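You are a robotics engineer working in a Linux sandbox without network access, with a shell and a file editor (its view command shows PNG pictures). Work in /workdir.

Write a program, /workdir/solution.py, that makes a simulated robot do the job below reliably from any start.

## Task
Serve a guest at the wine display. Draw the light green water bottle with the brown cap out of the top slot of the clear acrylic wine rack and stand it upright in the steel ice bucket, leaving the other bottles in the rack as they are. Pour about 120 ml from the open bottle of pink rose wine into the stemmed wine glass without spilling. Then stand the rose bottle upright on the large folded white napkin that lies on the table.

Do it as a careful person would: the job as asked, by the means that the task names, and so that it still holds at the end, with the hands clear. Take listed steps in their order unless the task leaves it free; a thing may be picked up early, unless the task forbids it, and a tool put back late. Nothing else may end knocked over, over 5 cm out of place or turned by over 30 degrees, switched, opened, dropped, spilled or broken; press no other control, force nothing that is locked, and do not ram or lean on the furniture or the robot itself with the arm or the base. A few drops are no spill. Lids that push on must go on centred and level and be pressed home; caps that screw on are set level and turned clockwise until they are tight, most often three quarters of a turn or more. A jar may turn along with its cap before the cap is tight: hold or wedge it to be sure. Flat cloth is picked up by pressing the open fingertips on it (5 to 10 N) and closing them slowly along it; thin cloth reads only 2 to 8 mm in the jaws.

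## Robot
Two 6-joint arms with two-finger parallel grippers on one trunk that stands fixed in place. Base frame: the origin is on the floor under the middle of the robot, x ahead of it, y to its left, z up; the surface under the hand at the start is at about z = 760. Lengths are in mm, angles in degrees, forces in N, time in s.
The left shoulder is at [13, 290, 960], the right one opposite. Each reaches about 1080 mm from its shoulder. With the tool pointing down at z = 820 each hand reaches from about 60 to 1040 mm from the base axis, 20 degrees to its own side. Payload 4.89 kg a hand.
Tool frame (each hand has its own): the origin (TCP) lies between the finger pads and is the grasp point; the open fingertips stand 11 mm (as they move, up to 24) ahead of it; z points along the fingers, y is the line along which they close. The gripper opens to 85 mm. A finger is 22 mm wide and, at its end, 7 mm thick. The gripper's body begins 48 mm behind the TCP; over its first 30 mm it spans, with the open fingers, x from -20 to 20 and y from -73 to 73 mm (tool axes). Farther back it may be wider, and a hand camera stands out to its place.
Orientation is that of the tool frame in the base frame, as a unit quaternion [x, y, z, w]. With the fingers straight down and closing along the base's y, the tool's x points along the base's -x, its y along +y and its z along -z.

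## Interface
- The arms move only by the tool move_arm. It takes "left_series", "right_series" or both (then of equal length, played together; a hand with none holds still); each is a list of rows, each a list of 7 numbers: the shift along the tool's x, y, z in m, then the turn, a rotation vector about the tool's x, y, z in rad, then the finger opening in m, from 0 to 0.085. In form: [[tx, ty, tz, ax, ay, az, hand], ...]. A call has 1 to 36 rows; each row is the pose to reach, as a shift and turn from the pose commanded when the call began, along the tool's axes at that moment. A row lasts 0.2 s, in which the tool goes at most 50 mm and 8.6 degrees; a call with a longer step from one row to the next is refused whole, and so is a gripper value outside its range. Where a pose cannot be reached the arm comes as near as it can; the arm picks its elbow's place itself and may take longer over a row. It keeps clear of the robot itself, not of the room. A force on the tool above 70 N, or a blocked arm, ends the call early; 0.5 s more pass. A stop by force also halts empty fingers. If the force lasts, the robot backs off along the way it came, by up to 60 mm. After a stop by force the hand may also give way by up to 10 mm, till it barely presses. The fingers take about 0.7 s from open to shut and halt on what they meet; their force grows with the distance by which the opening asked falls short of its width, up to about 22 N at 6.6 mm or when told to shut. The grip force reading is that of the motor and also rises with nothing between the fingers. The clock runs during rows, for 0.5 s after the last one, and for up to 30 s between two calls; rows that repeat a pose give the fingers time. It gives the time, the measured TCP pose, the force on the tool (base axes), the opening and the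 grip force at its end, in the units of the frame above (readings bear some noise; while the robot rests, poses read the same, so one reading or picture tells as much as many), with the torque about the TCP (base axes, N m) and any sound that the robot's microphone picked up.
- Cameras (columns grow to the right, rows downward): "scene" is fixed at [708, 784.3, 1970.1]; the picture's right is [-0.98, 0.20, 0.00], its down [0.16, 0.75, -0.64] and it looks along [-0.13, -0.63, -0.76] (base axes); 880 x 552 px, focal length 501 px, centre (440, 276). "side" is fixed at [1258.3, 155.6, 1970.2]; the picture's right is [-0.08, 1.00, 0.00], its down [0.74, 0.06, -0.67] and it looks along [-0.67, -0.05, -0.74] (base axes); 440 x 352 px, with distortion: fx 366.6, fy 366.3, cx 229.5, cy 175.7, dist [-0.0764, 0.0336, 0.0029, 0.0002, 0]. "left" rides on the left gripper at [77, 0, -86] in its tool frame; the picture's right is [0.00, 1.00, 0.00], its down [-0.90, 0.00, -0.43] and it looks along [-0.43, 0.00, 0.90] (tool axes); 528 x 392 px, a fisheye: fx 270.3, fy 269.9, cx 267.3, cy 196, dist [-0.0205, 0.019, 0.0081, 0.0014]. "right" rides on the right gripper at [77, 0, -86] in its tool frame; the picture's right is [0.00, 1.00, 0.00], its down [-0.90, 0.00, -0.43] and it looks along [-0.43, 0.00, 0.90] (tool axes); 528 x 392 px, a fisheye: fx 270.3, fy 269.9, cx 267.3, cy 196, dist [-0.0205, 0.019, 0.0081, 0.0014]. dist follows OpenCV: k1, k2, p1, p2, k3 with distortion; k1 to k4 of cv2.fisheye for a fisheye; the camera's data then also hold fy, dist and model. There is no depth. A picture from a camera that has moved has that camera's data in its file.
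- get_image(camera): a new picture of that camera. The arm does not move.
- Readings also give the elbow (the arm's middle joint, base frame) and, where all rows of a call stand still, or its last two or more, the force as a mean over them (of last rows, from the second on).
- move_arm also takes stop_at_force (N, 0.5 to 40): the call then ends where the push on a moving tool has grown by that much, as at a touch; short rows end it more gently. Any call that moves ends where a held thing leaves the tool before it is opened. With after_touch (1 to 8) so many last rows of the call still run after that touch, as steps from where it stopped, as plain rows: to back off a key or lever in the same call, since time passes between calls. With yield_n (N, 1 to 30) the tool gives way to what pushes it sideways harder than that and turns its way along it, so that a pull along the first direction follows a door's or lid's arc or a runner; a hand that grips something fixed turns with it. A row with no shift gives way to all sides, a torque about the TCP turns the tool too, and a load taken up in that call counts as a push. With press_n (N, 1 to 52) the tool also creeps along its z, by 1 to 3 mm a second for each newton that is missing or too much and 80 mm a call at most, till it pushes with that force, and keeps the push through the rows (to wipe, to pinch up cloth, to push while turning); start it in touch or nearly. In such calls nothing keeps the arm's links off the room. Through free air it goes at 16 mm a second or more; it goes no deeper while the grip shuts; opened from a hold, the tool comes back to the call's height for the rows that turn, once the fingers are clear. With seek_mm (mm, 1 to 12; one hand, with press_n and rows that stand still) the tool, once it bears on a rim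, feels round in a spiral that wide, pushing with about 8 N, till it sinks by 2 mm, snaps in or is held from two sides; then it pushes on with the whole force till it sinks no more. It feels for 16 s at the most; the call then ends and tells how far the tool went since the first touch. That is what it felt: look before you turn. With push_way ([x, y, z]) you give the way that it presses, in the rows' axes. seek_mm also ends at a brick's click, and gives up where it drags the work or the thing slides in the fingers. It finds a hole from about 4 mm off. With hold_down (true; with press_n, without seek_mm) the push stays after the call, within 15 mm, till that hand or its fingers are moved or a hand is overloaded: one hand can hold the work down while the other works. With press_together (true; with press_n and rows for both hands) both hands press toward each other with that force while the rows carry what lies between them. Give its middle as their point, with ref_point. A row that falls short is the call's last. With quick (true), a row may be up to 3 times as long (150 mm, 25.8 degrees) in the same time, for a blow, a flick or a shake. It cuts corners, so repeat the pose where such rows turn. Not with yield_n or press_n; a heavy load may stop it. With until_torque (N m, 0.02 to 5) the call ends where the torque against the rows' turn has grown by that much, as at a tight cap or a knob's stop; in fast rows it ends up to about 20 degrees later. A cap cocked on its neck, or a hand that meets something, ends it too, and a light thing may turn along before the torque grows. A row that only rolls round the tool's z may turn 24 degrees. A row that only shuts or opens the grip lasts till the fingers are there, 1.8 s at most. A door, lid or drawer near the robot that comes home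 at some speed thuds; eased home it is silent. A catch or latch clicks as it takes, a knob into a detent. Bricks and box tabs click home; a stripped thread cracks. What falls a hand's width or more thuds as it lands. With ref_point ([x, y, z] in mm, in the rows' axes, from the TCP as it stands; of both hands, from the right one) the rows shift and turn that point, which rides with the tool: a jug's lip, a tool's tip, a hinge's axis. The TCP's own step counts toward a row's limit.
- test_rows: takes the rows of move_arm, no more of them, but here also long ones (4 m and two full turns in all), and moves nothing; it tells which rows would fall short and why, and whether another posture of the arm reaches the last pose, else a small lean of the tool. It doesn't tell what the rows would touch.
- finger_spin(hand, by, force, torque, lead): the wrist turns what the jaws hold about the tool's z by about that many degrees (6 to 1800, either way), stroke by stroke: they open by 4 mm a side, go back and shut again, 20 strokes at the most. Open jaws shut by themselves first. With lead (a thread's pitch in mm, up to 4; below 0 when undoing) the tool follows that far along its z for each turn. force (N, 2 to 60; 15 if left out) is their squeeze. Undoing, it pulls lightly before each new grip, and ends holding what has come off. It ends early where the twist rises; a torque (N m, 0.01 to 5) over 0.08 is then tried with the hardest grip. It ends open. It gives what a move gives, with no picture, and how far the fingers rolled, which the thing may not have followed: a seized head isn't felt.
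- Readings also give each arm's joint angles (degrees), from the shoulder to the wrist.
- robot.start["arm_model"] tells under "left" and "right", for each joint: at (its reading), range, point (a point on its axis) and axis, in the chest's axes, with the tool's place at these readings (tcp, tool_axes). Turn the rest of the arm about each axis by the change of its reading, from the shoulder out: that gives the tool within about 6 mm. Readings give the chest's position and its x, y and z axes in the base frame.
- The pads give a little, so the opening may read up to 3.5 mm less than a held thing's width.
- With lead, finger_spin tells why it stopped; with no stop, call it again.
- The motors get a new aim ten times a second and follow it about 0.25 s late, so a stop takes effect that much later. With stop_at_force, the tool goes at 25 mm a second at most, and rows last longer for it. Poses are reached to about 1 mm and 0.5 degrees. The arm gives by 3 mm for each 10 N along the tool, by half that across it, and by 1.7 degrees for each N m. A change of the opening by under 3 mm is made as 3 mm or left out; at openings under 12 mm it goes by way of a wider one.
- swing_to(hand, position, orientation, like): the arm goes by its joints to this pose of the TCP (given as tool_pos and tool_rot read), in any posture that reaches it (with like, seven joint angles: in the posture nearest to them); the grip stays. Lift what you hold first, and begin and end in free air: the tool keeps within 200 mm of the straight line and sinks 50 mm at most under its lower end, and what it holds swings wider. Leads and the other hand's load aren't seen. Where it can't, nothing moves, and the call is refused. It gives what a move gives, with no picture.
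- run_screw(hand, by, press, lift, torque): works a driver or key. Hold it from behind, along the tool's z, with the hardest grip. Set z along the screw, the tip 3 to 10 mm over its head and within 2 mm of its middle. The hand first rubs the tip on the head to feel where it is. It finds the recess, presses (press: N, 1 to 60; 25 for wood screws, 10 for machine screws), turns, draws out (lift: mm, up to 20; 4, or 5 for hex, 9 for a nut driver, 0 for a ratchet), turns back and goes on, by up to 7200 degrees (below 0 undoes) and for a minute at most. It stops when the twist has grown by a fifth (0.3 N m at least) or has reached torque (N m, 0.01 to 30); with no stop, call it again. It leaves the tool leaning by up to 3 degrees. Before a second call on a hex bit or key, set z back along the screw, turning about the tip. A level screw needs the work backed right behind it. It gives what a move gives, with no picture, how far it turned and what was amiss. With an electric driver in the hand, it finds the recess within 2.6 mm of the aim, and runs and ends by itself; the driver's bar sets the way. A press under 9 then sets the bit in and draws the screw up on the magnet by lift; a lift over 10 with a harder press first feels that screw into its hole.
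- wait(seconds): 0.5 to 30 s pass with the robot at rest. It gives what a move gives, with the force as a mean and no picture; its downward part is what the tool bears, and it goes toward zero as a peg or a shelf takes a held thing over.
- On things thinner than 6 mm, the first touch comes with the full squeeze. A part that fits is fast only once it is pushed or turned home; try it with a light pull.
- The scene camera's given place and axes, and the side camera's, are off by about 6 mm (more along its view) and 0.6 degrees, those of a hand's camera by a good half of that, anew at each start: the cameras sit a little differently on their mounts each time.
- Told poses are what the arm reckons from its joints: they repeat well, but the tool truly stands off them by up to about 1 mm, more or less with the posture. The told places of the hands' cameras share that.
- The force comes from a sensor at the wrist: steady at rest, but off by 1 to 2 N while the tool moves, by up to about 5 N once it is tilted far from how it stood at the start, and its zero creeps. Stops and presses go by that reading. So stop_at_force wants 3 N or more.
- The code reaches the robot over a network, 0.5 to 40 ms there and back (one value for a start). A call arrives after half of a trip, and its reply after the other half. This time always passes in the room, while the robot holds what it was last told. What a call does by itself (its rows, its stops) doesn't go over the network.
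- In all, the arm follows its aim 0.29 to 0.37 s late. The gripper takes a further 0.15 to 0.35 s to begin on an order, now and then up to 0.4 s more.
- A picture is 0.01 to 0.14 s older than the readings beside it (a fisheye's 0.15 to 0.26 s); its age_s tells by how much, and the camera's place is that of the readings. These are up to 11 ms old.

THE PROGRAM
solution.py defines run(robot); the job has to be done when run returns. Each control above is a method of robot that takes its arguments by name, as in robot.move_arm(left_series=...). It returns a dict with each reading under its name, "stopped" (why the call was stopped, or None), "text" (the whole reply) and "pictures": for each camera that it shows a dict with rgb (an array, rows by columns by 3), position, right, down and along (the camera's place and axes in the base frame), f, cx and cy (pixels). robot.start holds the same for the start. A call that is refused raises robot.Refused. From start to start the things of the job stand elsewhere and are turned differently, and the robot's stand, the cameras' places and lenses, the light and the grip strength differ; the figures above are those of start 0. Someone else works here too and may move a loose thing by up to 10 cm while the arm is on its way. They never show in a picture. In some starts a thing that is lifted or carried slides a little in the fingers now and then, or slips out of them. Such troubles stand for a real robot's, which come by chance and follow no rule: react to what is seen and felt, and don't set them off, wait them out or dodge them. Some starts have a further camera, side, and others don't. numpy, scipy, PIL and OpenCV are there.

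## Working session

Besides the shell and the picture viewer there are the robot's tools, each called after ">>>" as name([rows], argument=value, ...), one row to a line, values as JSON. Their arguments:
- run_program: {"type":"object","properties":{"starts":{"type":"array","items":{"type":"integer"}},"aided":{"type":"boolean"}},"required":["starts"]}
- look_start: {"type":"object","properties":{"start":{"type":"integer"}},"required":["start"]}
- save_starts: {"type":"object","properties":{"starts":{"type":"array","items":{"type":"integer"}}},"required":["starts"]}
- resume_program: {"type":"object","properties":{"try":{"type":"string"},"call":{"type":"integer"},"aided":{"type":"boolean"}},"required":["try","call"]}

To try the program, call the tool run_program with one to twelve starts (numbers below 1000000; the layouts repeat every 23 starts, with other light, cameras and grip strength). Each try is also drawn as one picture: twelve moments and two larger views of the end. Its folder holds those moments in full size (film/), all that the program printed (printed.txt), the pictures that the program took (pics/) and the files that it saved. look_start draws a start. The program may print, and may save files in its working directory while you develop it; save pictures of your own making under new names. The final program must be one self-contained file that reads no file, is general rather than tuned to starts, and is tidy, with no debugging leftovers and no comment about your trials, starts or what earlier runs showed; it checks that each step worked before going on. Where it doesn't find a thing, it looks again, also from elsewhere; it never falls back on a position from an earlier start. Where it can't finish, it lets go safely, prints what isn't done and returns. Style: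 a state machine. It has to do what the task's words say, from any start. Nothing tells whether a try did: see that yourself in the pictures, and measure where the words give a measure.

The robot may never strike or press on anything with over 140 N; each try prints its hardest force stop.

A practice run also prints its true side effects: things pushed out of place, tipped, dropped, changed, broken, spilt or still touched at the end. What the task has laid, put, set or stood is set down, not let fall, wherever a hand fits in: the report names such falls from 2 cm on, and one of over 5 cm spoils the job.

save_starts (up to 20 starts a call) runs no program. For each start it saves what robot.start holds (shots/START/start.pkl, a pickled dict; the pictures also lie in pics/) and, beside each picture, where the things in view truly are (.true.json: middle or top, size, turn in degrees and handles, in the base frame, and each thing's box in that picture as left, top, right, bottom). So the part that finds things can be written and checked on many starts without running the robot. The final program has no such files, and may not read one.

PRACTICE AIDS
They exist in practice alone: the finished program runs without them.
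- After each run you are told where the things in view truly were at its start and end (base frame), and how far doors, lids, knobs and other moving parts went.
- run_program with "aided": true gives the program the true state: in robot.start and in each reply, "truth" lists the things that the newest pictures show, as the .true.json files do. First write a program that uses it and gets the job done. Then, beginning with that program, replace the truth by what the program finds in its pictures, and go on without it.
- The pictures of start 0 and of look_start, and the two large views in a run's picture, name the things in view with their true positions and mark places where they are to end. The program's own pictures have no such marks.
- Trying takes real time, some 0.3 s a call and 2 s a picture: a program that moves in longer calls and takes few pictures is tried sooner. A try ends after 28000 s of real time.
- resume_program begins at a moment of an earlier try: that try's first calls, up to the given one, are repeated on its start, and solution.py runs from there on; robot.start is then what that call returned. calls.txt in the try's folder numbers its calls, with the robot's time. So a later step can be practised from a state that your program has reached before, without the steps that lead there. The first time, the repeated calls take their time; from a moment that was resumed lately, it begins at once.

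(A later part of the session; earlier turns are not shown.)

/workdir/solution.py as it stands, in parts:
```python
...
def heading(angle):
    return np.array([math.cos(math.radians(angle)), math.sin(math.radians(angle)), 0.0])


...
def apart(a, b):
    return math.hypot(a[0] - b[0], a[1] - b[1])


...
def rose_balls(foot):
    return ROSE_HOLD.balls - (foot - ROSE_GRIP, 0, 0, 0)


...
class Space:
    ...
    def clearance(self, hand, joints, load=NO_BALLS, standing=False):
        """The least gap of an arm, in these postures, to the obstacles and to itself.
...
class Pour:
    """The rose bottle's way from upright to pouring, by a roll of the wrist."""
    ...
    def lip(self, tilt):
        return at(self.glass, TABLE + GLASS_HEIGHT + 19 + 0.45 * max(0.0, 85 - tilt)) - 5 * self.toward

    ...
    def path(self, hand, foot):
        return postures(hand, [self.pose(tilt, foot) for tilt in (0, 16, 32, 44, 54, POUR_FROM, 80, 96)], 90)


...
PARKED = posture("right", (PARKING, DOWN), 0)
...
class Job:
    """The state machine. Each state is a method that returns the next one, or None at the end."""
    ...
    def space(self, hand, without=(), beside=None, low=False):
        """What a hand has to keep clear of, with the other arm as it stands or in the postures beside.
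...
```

```bash
cd /workdir && cat tools/exp.sh tools/final.sh; ls dev; for d in runs/029_start*; do echo $d; head -c 600 $d/printed.txt; done | head -60
```

```text
#!/bin/bash
# build the solution with an experiment appended: exp.sh file
cd /workdir; cat dev/p1_base.py dev/p2_vision.py dev/p3_plan.py dev/p4_rig.py dev/p5_job.py $1 dev/p9_debug.py > solution.py; python3 -m py_compile solution.py && wc -l solution.py
#!/bin/bash
# the final program: the sources without log lines
cd /workdir; cat dev/p1_base.py dev/p2_vision.py dev/p3_plan.py dev/p4_rig.py dev/p5_job.py | grep -vP "(?<![.\w])log\(" > solution.py; python3 -m py_compile solution.py && wc -l solution.py
d1.py
e1.py
e10.py
e11.py
e2.py
e3.py
e4.py
e5.py
e6.py
e7.py
e8.py
e9.py
lib.py
p1_base.py
p2_vision.py
p3_plan.py
p4_rig.py
p5_job.py
p9_debug.py
solution_before_flow.py
runs/029_start11
Not done or not confirmed: the rose bottle stands on the napkin
runs/029_start12
Not done or not confirmed: the rose bottle stands on the napkin
runs/029_start16
lift_rose: the rose bottle has slipped in the jaws
Not done or not confirmed: the rose bottle stands on the napkin
runs/029_start17
Not done or not confirmed: the rose bottle stands on the napkin
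runs/029_start19
Not done or not confirmed: the rose bottle stands on the napkin
runs/029_start20
Not done or not confirmed: the rose bottle stands on the napkin
runs/029_start23
Not done or not confirmed: the rose bottle stands on the napkin
runs/029_start33
Not done or not confirmed: the rose bottle stands on the napkin
runs/029_start36
Not done or not confirmed: the rose bottle stands on the napkin
runs/029_start38
Not done or not confirmed: the rose bottle stands on the napkin
runs/029_start5
Not done or not confirmed: the rose bottle stands on the napkin
runs/029_start9
Not done or not confirmed: the rose bottle stands on the napkin
```

```bash
cd /workdir && cp solution.py dev/solution_final_bd65.py && cat dev/e11.py; echo ------; cat dev/p9_debug.py; echo ------; sed -n 576,665p solution.py; sed -n 697,848p solution.py
```

```text
_lip=Pour.lip
Pour.lip=lambda self,t: _lip(self,t)-85*self.toward
shows_wine=lambda v,g: True
def let_run(self,left):
    rig, brim, goal = self.rig, brim_tilt(left), brim_tilt(self.rest) + CLING
    def note():
        r=rig.reading; log('FLOW',float(r['clock']),slant(rig.pose(self.hand)),r[self.hand+'_force'][2],self.foot,left,goal); rig.look(self.hand)
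    self.tilt(brim - 1, 2)
    self.follow_slide()
    self.tilt(brim - 1, 2)
    rig.wait(1); note(); rig.wait(.5); note()
    self.tilt(brim + 2, 0.4); note()
    self.tilt(max(goal - 0.3, brim + ONSET), 0.1); note()
    self.tilt(goal+0.4,1); note()
    for t in [.5]*10+[1]*4+[2]*3+[5]*2:
        rig.wait(t); note()
Job.let_run=let_run
def run(robot):
    job=Job(robot); job.done=1
    c=np.array(robot.T['mineral water bottle']); job.rack=np.array([c[0]-141.5,c[1],1202.5])
    job.carry_to_napkin=lambda: None
    job.run()
------


import time as _time
np.set_printoptions(precision=2,suppress=True,linewidth=250)
_T0=_time.time()
def log(*a):
    with open('log.txt','a') as f: f.write(' '.join('%.2f'%x if isinstance(x,(float,np.floating)) else str(x) for x in a)+'\n')
_run=run
class _Spy:
    def __init__(s,r): s.r=r; s.start=r.start; s.Refused=r.Refused; s.T={}; s.n=0; s.rel=None; s.last=r.start; s.note(r.start)
    def note(s,r):
        for t in r.get('truth') or []:
            c=t.get('centre') or t.get('top'); n=t['name']
            if n in ('mineral water bottle','rose wine bottle','wine bucket','wine glass','folded napkin'):
                held=[h for h in HANDS if 'bottle' in n and 20<s.last[h+'_gripper_width']<80 and np.linalg.norm(np.subtract(c,s.last[h+'_tool_pos']))<150]
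                if held:
                    h=held[-1]; R=Rotation.from_quat(s.last[h+'_tool_rot']).as_matrix(); rel=R.T@np.subtract(c,s.last[h+'_tool_pos'])
                    if s.rel is None or np.abs(s.rel-rel).max()>2.5: log('  HELD',n,h,rel,'tilt',t.get('tilt'),s.n,s.last['clock']); s.rel=rel
                elif n not in s.T or np.abs(np.subtract(s.T[n],c)).max()>2.5: log('  truth' if n not in s.T or 'bottle' in n else '  MOVED',n,c,s.n,s.last['clock'],[np.round(s.last[h+'_tool_pos']) for h in HANDS] if n in s.T else '')
                s.T[n]=c
    def __getattr__(s,k):
        def f(**a):
            r=getattr(s.r,k)(**a); s.n+=1; s.last=r if 'left_tool_pos' in r else s.last; s.note(r)
            if k=='get_image':
                import pickle; h=a['camera']; log('  pic',s.n,h)
                if h in HANDS: pickle.dump((r['pictures'][h],(np.array(s.last[h+'_tool_pos']),Rotation.from_quat(s.last[h+'_tool_rot']).as_matrix()),dict(s.T)),open('p%03d.pkl'%s.n,'wb'))
            if r.get('stopped'): log('  stopped',s.n,r['stopped'])
            x=[l for l in r.get('text','').split('\n') if l and not l.startswith(('left_','right_','clock','chest','truth'))]
            if x and k!='get_image': log('  text',s.n,x)
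            return r
        return f
def run(robot):
    _run(_Spy(robot)); log('wall',_time.time()-_T0)
------
def other(hand):
    return "left" if hand == "right" else "right"


def comfort(path):
    """A small bonus for postures far from a folded elbow and from the singular wrist."""
    return (-0.5 * max(0.0, path[:, 2].max() - 145) - 0.4 * max(0.0, 25 - np.abs(path[:, 4]).min())
            - 0.3 * max(0.0, np.abs(path[:, 4]).max() - 140))


def side_poses(spot, angle, foot=TABLE):
    """Poses for a side grip on the rose bottle: above the standoff, standoff, grip, lifted."""
    axes = frame(heading(angle), UP)
    grip = at(spot, foot + ROSE_GRIP)
    back = grip - STANDOFF * axes[:, 2]
    return [(at(back, CARRY_HEIGHT), axes), (back, axes), (grip, axes), (at(spot, CARRY_HEIGHT), axes)]


def plan_side_grip(space, hand, spot, prefer=None):
    """The best (merit, heading) from which a hand takes or leaves the rose bottle at a spot."""
    options = []
    for angle in range(-180, 180, 5):
        above, back, grip, lifted = side_poses(spot, angle)
        path = postures(hand, [above] + between(above, back, 6) + [grip] + between(grip, lifted, 6), 90)
        if path is None:
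            continue
        room = space.clearance(hand, path)
        if room >= LEAST_ROOM:
            detour = 0 if prefer is None else abs((angle - prefer + 180) % 360 - 180)
            options.append((min(room, ENOUGH_ROOM) + comfort(path) - 0.05 * detour, angle))
    return max(options, default=None)


class Pour:
    """The rose bottle's way from upright to pouring, by a roll of the wrist."""

    def __init__(self, glass, angle, way):
        self.glass, self.angle, self.way = np.array(glass), angle, way
        self.upright = frame(heading(angle), UP)
        self.toward = way * np.cross(heading(angle), UP)

    def lip(self, tilt):
        return at(self.glass, TABLE + GLASS_HEIGHT + 19 + 0.45 * max(0.0, 85 - tilt)) - 5 * self.toward

    def pose(self, tilt, foot=ROSE_GRIP):
        """The hand's pose at a tilt, with the bottle's foot so far from the jaws."""
        axes = turn(heading(self.angle), self.way * tilt) @ self.upright
        if tilt < POUR_FROM:
            place = self.pose(POUR_FROM, foot)[0]
            return at(place, place[2] + (CARRY_HEIGHT - place[2]) * (1 - tilt / POUR_FROM)), axes
        lip = (ROSE_HEIGHT - foot) * AHEAD + ROSE_NECK * (self.upright.T @ self.toward)
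        return self.lip(tilt) - axes @ lip, axes

    def path(self, hand, foot):
        return postures(hand, [self.pose(tilt, foot) for tilt in (0, 16, 32, 44, 54, POUR_FROM, 80, 96)], 90)


def plan_pour(space, hand, glass, foot=ROSE_GRIP, prefer=None, shun=()):
    """The best (merit, Pour) into the glass, unlike the pours to shun, or None."""
    options = []
    for angle, way in itertools.product(range(-180, 180, 6), (1, -1)):
        pour = Pour(glass, angle, way)
        path = None if any(pour.toward @ tried.toward > 0.9 for tried in shun) else pour.path(hand, foot)
        if path is None or not (np.all(path[:, 4] > 10) or np.all(path[:, 4] < -10)):
            continue
        room = space.clearance(hand, path, rose_balls(foot))
        if room >= LEAST_ROOM:
            detour = 0 if prefer is None else abs((angle - prefer + 180) % 360 - 180)
            options.append((min(room, ENOUGH_ROOM) + comfort(path) - 0.03 * detour, pour))
    return max(options, key=lambda option: option[0], default=None)


def plan_watch(space, hand, target, taken=()):
    """Postures, the best first, in which a hand's camera looks down on a target, away from places already taken."""
    options = []
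    for bearing, elevation, distance, spin in itertools.product(
            range(0, 360, 20), (84, 70, 57, 45), (330, 410, 510, 640), (0, -50, 50, -100, 100)):
        back = math.cos(math.radians(elevation)) * heading(bearing) + math.sin(math.radians(elevation)) * UP
        camera, level = target + distance * back, turn(UP, spin) @ DOWN
        middle = level @ turn(LEFT, -13) @ UP
        axes = turn(np.cross(back, middle), math.degrees(math.acos(-middle @ back))) @ level
        joints = posture(hand, (camera - axes @ CAMERA_PLACE, axes), 0)
        if joints is None or any(np.linalg.norm(camera - place) < 130 for place in taken):
            continue
        sight = space.distance(target + np.outer(np.arange(110, distance - 60, 30), back)).min()
        room = space.clearance(hand, joints) if sight > 15 else 0
        if room > 25:
            merit = min(room, 60) + min(sight, 60) - 0.12 * distance + 0.4 * elevation - 0.001 * spin ** 2
            options.append((merit + comfort(joints[None]), joints))
    return [joints for _, joints in sorted(options, key=lambda option: -option[0])]

class Rig:
    """The robot's controls in the base frame, with the poses last commanded."""

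    def __init__(self, robot):
        self.robot = robot
        self.reading = robot.start
        self.aim = {hand: self.pose(hand) for hand in HANDS}
        self.opening = {hand: OPEN for hand in HANDS}
        self.load = {hand: NO_BALLS for hand in HANDS}
        self.camera_shift = {hand: np.zeros(3) for hand in HANDS}

    def pose(self, hand):
        return (np.array(self.reading[hand + "_tool_pos"], float),
                Rotation.from_quat(self.reading[hand + "_tool_rot"]).as_matrix())

    def joints(self, hand):
        return np.delete(np.array(self.reading[hand + "_joint angles"], float), 2)

    def width(self, hand):
        return self.reading[hand + "_gripper_width"]

    def wait(self, seconds):
        self.reading = self.robot.wait(seconds=seconds)

    def look(self, hand):
        picture = self.robot.get_image(camera=hand)["pictures"][hand]
        view = View(picture, self.pose(hand), self.camera_shift[hand])
        return view.hide(self.load[hand]) if self.load[hand] is BY_NECK.balls else view

    def follow(self, hand, poses, **options):
        """Runs through poses, one row each. Returns why the arm stopped early, or None."""
        for first in range(0, len(poses), 36):
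            place, axes = self.aim[hand]
            part = poses[first:first + 36]
            rows = [[*(axes.T @ (p - place) / 1000).tolist(), *Rotation.from_matrix(axes.T @ r).as_rotvec().tolist(),
                     self.opening[hand] / 1000] for p, r in part]
            self.reading = self.robot.move_arm(**{hand + "_series": rows}, **options)
            self.aim[hand] = part[-1]
            if self.reading["stopped"] or "out of reach" in self.reading["text"]:
                self.aim[hand] = self.pose(hand)
                return self.reading["stopped"] or "out of reach"
        return None

    def slide(self, hand, place, axes=None, step=30.0, **options):
        """A straight move. Returns why the arm stopped early, or None."""
        start = self.aim[hand]
        end = (np.asarray(place, float), start[1] if axes is None else axes)
        angle = math.degrees(Rotation.from_matrix(end[1] @ start[1].T).magnitude())
        count = max(1, math.ceil(np.linalg.norm(end[0] - start[0]) / step), math.ceil(angle / 7))
        return self.follow(hand, between(start, end, count), **options)

    def move(self, hand, place, axes=None, step=30.0):
        """A straight move that has to arrive."""
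        stopped = self.slide(hand, place, axes, step)
        if stopped:
            raise Trouble(f"the {hand} arm was stopped: {stopped}")

    def grip(self, hand, opening):
        self.opening[hand] = opening
        self.follow(hand, [self.aim[hand]] * 2)

    def swing(self, hand, route):
        for joints in route:
            self.swing_straight(hand, joints)

    def swing_straight(self, hand, goal):
        """A move straight in joint space, in short pieces where the wrist nears its singular line."""
        joints, piece = self.joints(hand), SWING_PIECE
        while np.abs(goal - joints).max() > 1e-6:
            step = (goal - joints) / math.ceil(np.abs(goal - joints).max() / piece)
            if piece > 25 and np.abs(np.linspace(joints[4], joints[4] + step[4], 9)).min() < 20:
                piece = 25.0
                continue
            place, axes = forward(hand, joints + step)
            try:
                self.reading = self.robot.swing_to(
                    hand=hand, position=place.tolist(), like=np.insert(joints + step, 2, 0).tolist(),
                    orientation=Rotation.from_matrix(axes).as_quat().tolist())
            except self.robot.Refused as refusal:
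                if piece < 5:
                    raise Trouble(f"the {hand} arm cannot swing on: {refusal}")
                piece /= 2
                continue
            self.aim[hand], joints, piece = (place, axes), joints + step, SWING_PIECE
            if self.reading["stopped"] or np.linalg.norm(self.pose(hand)[0] - place) > 15:
                self.aim[hand] = self.pose(hand)
                raise Trouble(f"the {hand} arm did not finish a swing: {self.reading['stopped']}")

    def feel_down(self, hand, expected, slack=45.0):
        """Lowers a held thing till two touches agree. Returns whether they come near the hand's expected height."""
        place = self.aim[hand][0]
        self.slide(hand, at(place, expected + 14), step=10, stop_at_force=6)
        for _ in range(4):
            height = self.aim[hand][0][2]
            if not self.slide(hand, at(place, expected - 14), step=1, stop_at_force=6):
                return False
            if height - self.aim[hand][0][2] < 5:
                return height < expected + slack
        return False


# ---------------------------------------------------------------- the job

SURVEY = np.array([400.0, -160.0, 1420.0])      # of the right hand; the left one mirrors it
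PARKING = np.array([330.0, -310.0, 1480.0])
PARKED = posture("right", (PARKING, DOWN), 0)
HANDOVER = np.array([340.0, 30.0, 1195.0]), frame(heading(130), UP)     # of the right hand with the water bottle
TALLEST = TABLE + ROSE_HEIGHT + 5
HEIGHTS = {"glass": GLASS_HEIGHT, "rose": ROSE_HEIGHT, "bucket": BUCKET_HEIGHT, "napkin": NAPKIN_HEIGHT}
ZONES = [(560, -60), (400, 80), (560, 160), (380, -300), (420, 360), (600, -260), (300, -100)]
STEPS = ("the water bottle stands in the bucket", "the wine is poured", "the rose bottle stands on the napkin")
RETRIES = 4
WATCHING_TILT = 50.0        # up to this tilt the bottle's neck does not veil the glass
READING_TILT = 68.0         # the wine's line shows best at this tilt
SHORTFALL = 45.0            # a reading that falls shorter than this of the portion calls for more
OVERTILT = 0.5              # added to the tilt, as the wrist may stick short of its aim
AFTERFLOW = 7.5             # the hold ends this much early, as the wine takes time to stop


class Job:
    """The state machine. Each state is a method that returns the next one, or None at the end."""

    def __init__(self, robot):
        self.rig = Rig(robot)
        self.done = 0               # how many of the steps are done
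        self.hand = "left"          # the hand at work
        self.hold = None            # how it holds a bottle
        self.spots = {}             # where the things on the table were last seen
        self.rack = None            # where the cap was at first; the furniture is reckoned from it
        self.cap = None             # where the cap is now
        self.racked = True          # whether the water bottle still lies in the rack
        self.angle = None           # the heading of the hand with the rose bottle
        self.foot = ROSE_GRIP       # how far that bottle's foot is from the jaws
        self.readings = []          # of the volume in it before pouring
        self.full = None            # that volume
        self.rest = None            # the volume that is to stay in it
        self.tipping = None         # the planned pour

    def run(self):
        state, troubles = self.survey, collections.Counter()
        while state:
            try:
                state = state()
            except (Trouble, self.rig.robot.Refused) as trouble:
                print(f"{state.__name__}: {trouble}")
                troubles[state] += 1
                state = None if state == self.give_up else self.give_up if troubles[state] > RETRIES else self.recover
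        left = "; ".join(STEPS[self.done:])
        print(f"Not done or not confirmed: {left}" if left else "The guest is served.")

    # -------------------------------------------------------- helpers
```

```bash
cd /workdir && for d in runs/029_start*; do echo == $d; ls $d | tr '\n' ' '; echo; grep -v "pic " $d/log.txt | tail -14 | cut -c1-200; done | head -150
```

```text
== runs/029_start11
calls.txt film film.png log.txt p003.pkl p004.pkl p007.pkl p012.pkl p015.pkl p018.pkl p021.pkl p026.pkl p027.pkl p031.pkl p032.pkl p035.pkl p037.pkl p051.pkl p054.pkl pics printed.txt solution.py 
  text 47 ["right joints allow a turn about the tool's z of: [90.0, -260.0]"]
creep 74.90 -0.04 6.71
  text 48 ["right joints allow a turn about the tool's z of: [90.0, -260.0]"]
creep 75.80 -0.04 3.08
  text 49 ["right joints allow a turn about the tool's z of: [100.0, -240.0]"]
held 0.41 123.50
tilt 47.83 67.86 488.97
POURED 134.98
  text 52 ["right joints allow a turn about the tool's z of: [120.0, -220.0]"]
  HELD rose wine bottle right [21.01  0.52 -0.68] tilt 1 53 84.90
  text 53 ["right joints allow a turn about the tool's z of: [170.0, -170.0]"]
STATE check_glass 84.90
STATE <lambda> 84.90
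wall 481.13
== runs/029_start12
calls.txt film film.png log.txt p003.pkl p004.pkl p011.pkl p014.pkl p017.pkl p020.pkl p024.pkl p025.pkl p029.pkl p030.pkl p033.pkl p035.pkl p050.pkl p053.pkl pics printed.txt solution.py 
  text 46 ["right joints allow a turn about the tool's z of: [80.0, -260.0]"]
creep 73.70 0.18 5.13
  text 47 ["right joints allow a turn about the tool's z of: [80.0, -260.0]"]
creep 74.60 0.18 0.46
  HELD rose wine bottle right [11.23 -0.13  0.8 ] tilt 68 48 76.60
  text 48 ["right joints allow a turn about the tool's z of: [100.0, -240.0]"]
held 0.47 137.00
tilt 15.49 68.13 390.72
POURED None
  text 51 ["right joints allow a turn about the tool's z of: [120.0, -220.0]"]
  text 52 ["right joints allow a turn about the tool's z of: [170.0, -170.0]"]
STATE check_glass 83.90
STATE <lambda> 83.90
wall 466.45
== runs/029_start16
calls.txt film film.png log.txt p003.pkl p004.pkl p012.pkl p015.pkl p018.pkl p021.pkl p034.pkl p035.pkl p043.pkl p046.pkl p049.pkl p052.pkl p057.pkl p058.pkl p062.pkl p063.pkl p066.pkl p068.pkl p083.pkl p086.pkl pics printed.txt solution.py 
creep 140.40 0.11 13.15
  text 79 ["right joints allow a turn about the tool's z of: [80.0, -260.0]"]
creep 141.20 0.11 8.38
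  text 80 ["right joints allow a turn about the tool's z of: [80.0, -260.0]"]
creep 142.00 0.13 4.12
  text 81 ["right joints allow a turn about the tool's z of: [100.0, -240.0]"]
held 0.37 128.00
tilt 28.14 68.11 387.13
POURED 162.55
  text 84 ["right joints allow a turn about the tool's z of: [120.0, -220.0]"]
  text 85 ["right joints allow a turn about the tool's z of: [170.0, -170.0]"]
STATE check_glass 151.60
STATE <lambda> 151.60
wall 489.48
== runs/029_start17
calls.txt film film.png log.txt p003.pkl p004.pkl p013.pkl p016.pkl p019.pkl p022.pkl p027.pkl p028.pkl p032.pkl p033.pkl p036.pkl p038.pkl p053.pkl p056.pkl pics printed.txt solution.py 
creep 78.40 0.37 14.32
  text 49 ["right joints allow a turn about the tool's z of: [90.0, -260.0]"]
creep 79.20 0.37 7.99
  text 50 ["right joints allow a turn about the tool's z of: [90.0, -260.0]"]
creep 80.10 0.37 1.81
  text 51 ["right joints allow a turn about the tool's z of: [100.0, -240.0]"]
held 0.37 127.50
tilt 40.47 67.91 459.59
POURED 128.74
  text 54 ["right joints allow a turn about the tool's z of: [120.0, -220.0]"]
  text 55 ["right joints allow a turn about the tool's z of: [170.0, -170.0]"]
STATE check_glass 89.30
STATE <lambda> 89.30
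wall 483.69
== runs/029_start19
calls.txt film film.png log.txt p003.pkl p004.pkl p013.pkl p016.pkl p019.pkl p022.pkl p032.pkl p033.pkl p037.pkl p038.pkl p041.pkl p043.pkl p055.pkl p058.pkl pics printed.txt solution.py 
creep 86.90 0.23 15.92
  text 51 ["right joints allow a turn about the tool's z of: [90.0, -250.0]"]
creep 87.80 0.23 9.20
  text 52 ["right joints allow a turn about the tool's z of: [90.0, -250.0]"]
creep 88.70 0.23 3.54
  text 53 ["right joints allow a turn about the tool's z of: [100.0, -240.0]"]
held 0.44 123.00
tilt 55.87 67.96 545.75
POURED 118.45
  text 56 ["right joints allow a turn about the tool's z of: [120.0, -220.0]"]
  text 57 ["right joints allow a turn about the tool's z of: [170.0, -170.0]"]
STATE check_glass 98.00
STATE <lambda> 98.00
wall 493.01
== runs/029_start20
calls.txt film film.png log.txt p003.pkl p004.pkl p012.pkl p015.pkl p018.pkl p021.pkl p025.pkl p026.pkl p030.pkl p031.pkl p034.pkl p036.pkl p051.pkl p054.pkl pics printed.txt solution.py 
  text 47 ["right joints allow a turn about the tool's z of: [90.0, -250.0]"]
creep 79.00 -0.30 5.73
  text 48 ["right joints allow a turn about the tool's z of: [90.0, -250.0]"]
creep 79.80 0.29 2.29
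  text 49 ["right joints allow a turn about the tool's z of: [100.0, -240.0]"]
held 0.37 127.50
tilt 62.49 68.23 581.86
POURED 96.37
  HELD rose wine bottle right [19.8  -0.24 -0.04] tilt 50 52 85.40
  text 52 ["right joints allow a turn about the tool's z of: [120.0, -220.0]"]
  text 53 ["right joints allow a turn about the tool's z of: [170.0, -170.0]"]
STATE check_glass 89.00
STATE <lambda> 89.00
wall 532.47
== runs/029_start23
calls.txt film film.png log.txt p003.pkl p004.pkl p012.pkl p015.pkl p018.pkl p021.pkl p025.pkl p026.pkl p030.pkl p031.pkl p034.pkl p036.pkl p051.pkl p054.pkl pics printed.txt solution.py 
creep 72.20 -0.04 9.78
  text 47 ["right joints allow a turn about the tool's z of: [90.0, -260.0]"]
creep 73.10 -0.04 5.73
  text 48 ["right joints allow a turn about the tool's z of: [90.0, -260.0]"]
creep 73.90 -0.04 2.61
  text 49 ["right joints allow a turn about the tool's z of: [100.0, -240.0]"]
held 0.42 123.00
tilt 36.45 68.24 462.40
POURED 143.89
  text 52 ["right joints allow a turn about the tool's z of: [120.0, -220.0]"]
  text 53 ["right joints allow a turn about the tool's z of: [170.0, -170.0]"]
STATE check_glass 83.00
STATE <lambda> 83.00
wall 470.16
== runs/029_start33
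calls.txt film film.png log.txt p003.pkl p004.pkl p009.pkl p012.pkl p015.pkl p018.pkl p022.pkl p023.pkl p027.pkl p028.pkl p031.pkl p033.pkl p049.pkl p052.pkl pics printed.txt solution.py 
creep 71.00 0.04 10.43
  text 45 ["right joints allow a turn about the tool's z of: [80.0, -260.0]"]
creep 71.90 0.04 5.86
  text 46 ["right joints allow a turn about the tool's z of: [80.0, -260.0]"]
creep 72.80 0.04 1.90
  text 47 ["right joints allow a turn about the tool's z of: [100.0, -240.0]"]
held 0.55 138.00
tilt 22.43 68.14 390.53
POURED 122.44
  text 50 ["right joints allow a turn about the tool's z of: [120.0, -220.0]"]
  text 51 ["right joints allow a turn about the tool's z of: [170.0, -170.0]"]
STATE check_glass 82.60
STATE <lambda> 82.60
wall 478.83
== runs/029_start36
calls.txt film film.png log.txt p003.pkl p004.pkl p014.pkl p017.pkl p020.pkl p023.pkl p028.pkl p029.pkl p033.pkl p034.pkl p037.pkl p039.pkl p054.pkl p057.pkl pics printed.txt solution.py 
creep 77.70 -0.05 12.05
  text 50 ["right joints allow a turn about the tool's z of: [90.0, -260.0]"]
creep 78.50 -0.05 8.20
  text 51 ["right joints allow a turn about the tool's z of: [90.0, -260.0]"]
creep 79.30 -0.05 4.83
  text 52 ["right joints allow a turn about the tool's z of: [100.0, -240.0]"]
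held 0.34 121.50
tilt 42.38 68.32 450.24
POURED 139.77
  text 55 ["right joints allow a turn about the tool's z of: [120.0, -220.0]"]
  text 56 ["right joints allow a turn about the tool's z of: [170.0, -170.0]"]
STATE check_glass 88.40
STATE <lambda> 88.40
wall 465.40
== runs/029_start38
calls.txt film film.png log.txt p003.pkl p004.pkl p009.pkl p012.pkl p015.pkl p018.pkl p025.pkl p026.pkl p030.pkl p031.pkl p034.pkl p036.pkl p051.pkl p054.pkl pics printed.txt solution.py 
creep 74.90 -0.08 12.65
  text 47 ["right joints allow a turn about the tool's z of: [80.0, -260.0]"]
creep 75.80 0.10 7.96
  text 48 ["right joints allow a turn about the tool's z of: [80.0, -260.0]"]
```

```bash
cd /workdir && cat > dev/e12.py <<'EOF'


# calibration: the unchanged job, but the lip is moved beside the glass so that the spill report gives the volume
_lip=Pour.lip
Pour.offset=np.zeros(3)
Pour.lip=lambda self,t: _lip(self,t)+self.offset
shows_wine=lambda v,g: True
_pour=Job.pour
def pour(self):
    t=self.tipping; space=self.space(self.hand,["glass"],PARKED); best=None
    for off,bonus in ((-85*t.toward,15),(75*heading(t.angle),0),(-75*heading(t.angle),0)):
        t.offset=off; path=t.path(self.hand,self.foot)
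        if path is None: continue
        if any(apart(t.lip(80),self.spots[n])<r for n,r in (("bucket",110),("tumbler",65)) if self.spots.get(n) is not None): continue
        room=min(40,space.clearance(self.hand,path,rose_balls(self.foot)))+bonus
        if best is None or room>best[0]: best=(room,off)
    t.offset=best[1]; print('offset',np.round(best[1]),'room',round(best[0]))
    nxt=_pour(self); print('full %.0f'%self.full)
    return None
Job.pour=pour
EOF
cat dev/solution_final_bd65.py dev/e12.py > solution.py && python3 -m py_compile solution.py && sed -n 850,873p solution.py
```

```text
    def space(self, hand, without=(), beside=None, low=False):
        """What a hand has to keep clear of, with the other arm as it stands or in the postures beside.

        Till the water bottle is in the bucket, it keeps above everything on the table, unless it has to go low.
        """
        space = Space()
        (x, y), slack = ((650, -80), 130) if self.rack is None else (self.rack[:2], 0)
        rack = (x + 88 - slack, y - 185 - slack, 0), (2000, y + 185 + slack, RACK_SLOT + 133)
        necks = (x - 14, y - 95 - slack, 0), (2000, y + 95 + slack, RACK_SLOT + (-55 if self.done else 20))
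        shelves = (x - 8, y + 195 - slack, 0), (2000, 2000, 1620)
        lamp = (x - 220, -2000, 0), (x + slack, y - 740 + slack, 1380)
        space.boxes += [rack, necks, shelves, lamp]
        if self.done == 0 and not low:
            space.boxes.append(((185, -700, 0), (2000, 700, TALLEST)))
        shapes = {"bucket": [(BUCKET_RADIUS, BUCKET_HEIGHT), (34, 240), (22, BUCKET_FLOOR + WATER_LENGTH)],
                  "rose": [(ROSE_RADIUS, 225), (16, ROSE_HEIGHT + NAPKIN_HEIGHT)],
                  "glass": [(GLASS_RADIUS, GLASS_HEIGHT)], "tumbler": [(TUMBLER_RIM + 3, TUMBLER_HEIGHT)]}
        for name, spot in self.spots.items():
            if name not in without and not (self.hold and name == self.hold.name):
                space.cylinders += [(*spot, radius, TABLE + top) for radius, top in shapes.get(name, [])]
        postures_beside, gap = (self.rig.joints(other(hand)), 0) if beside is None else (beside, 14)
        centres, radii = arm_balls(other(hand), postures_beside, self.rig.load[other(hand)])
        return space.add_balls(centres, radii + gap)
```

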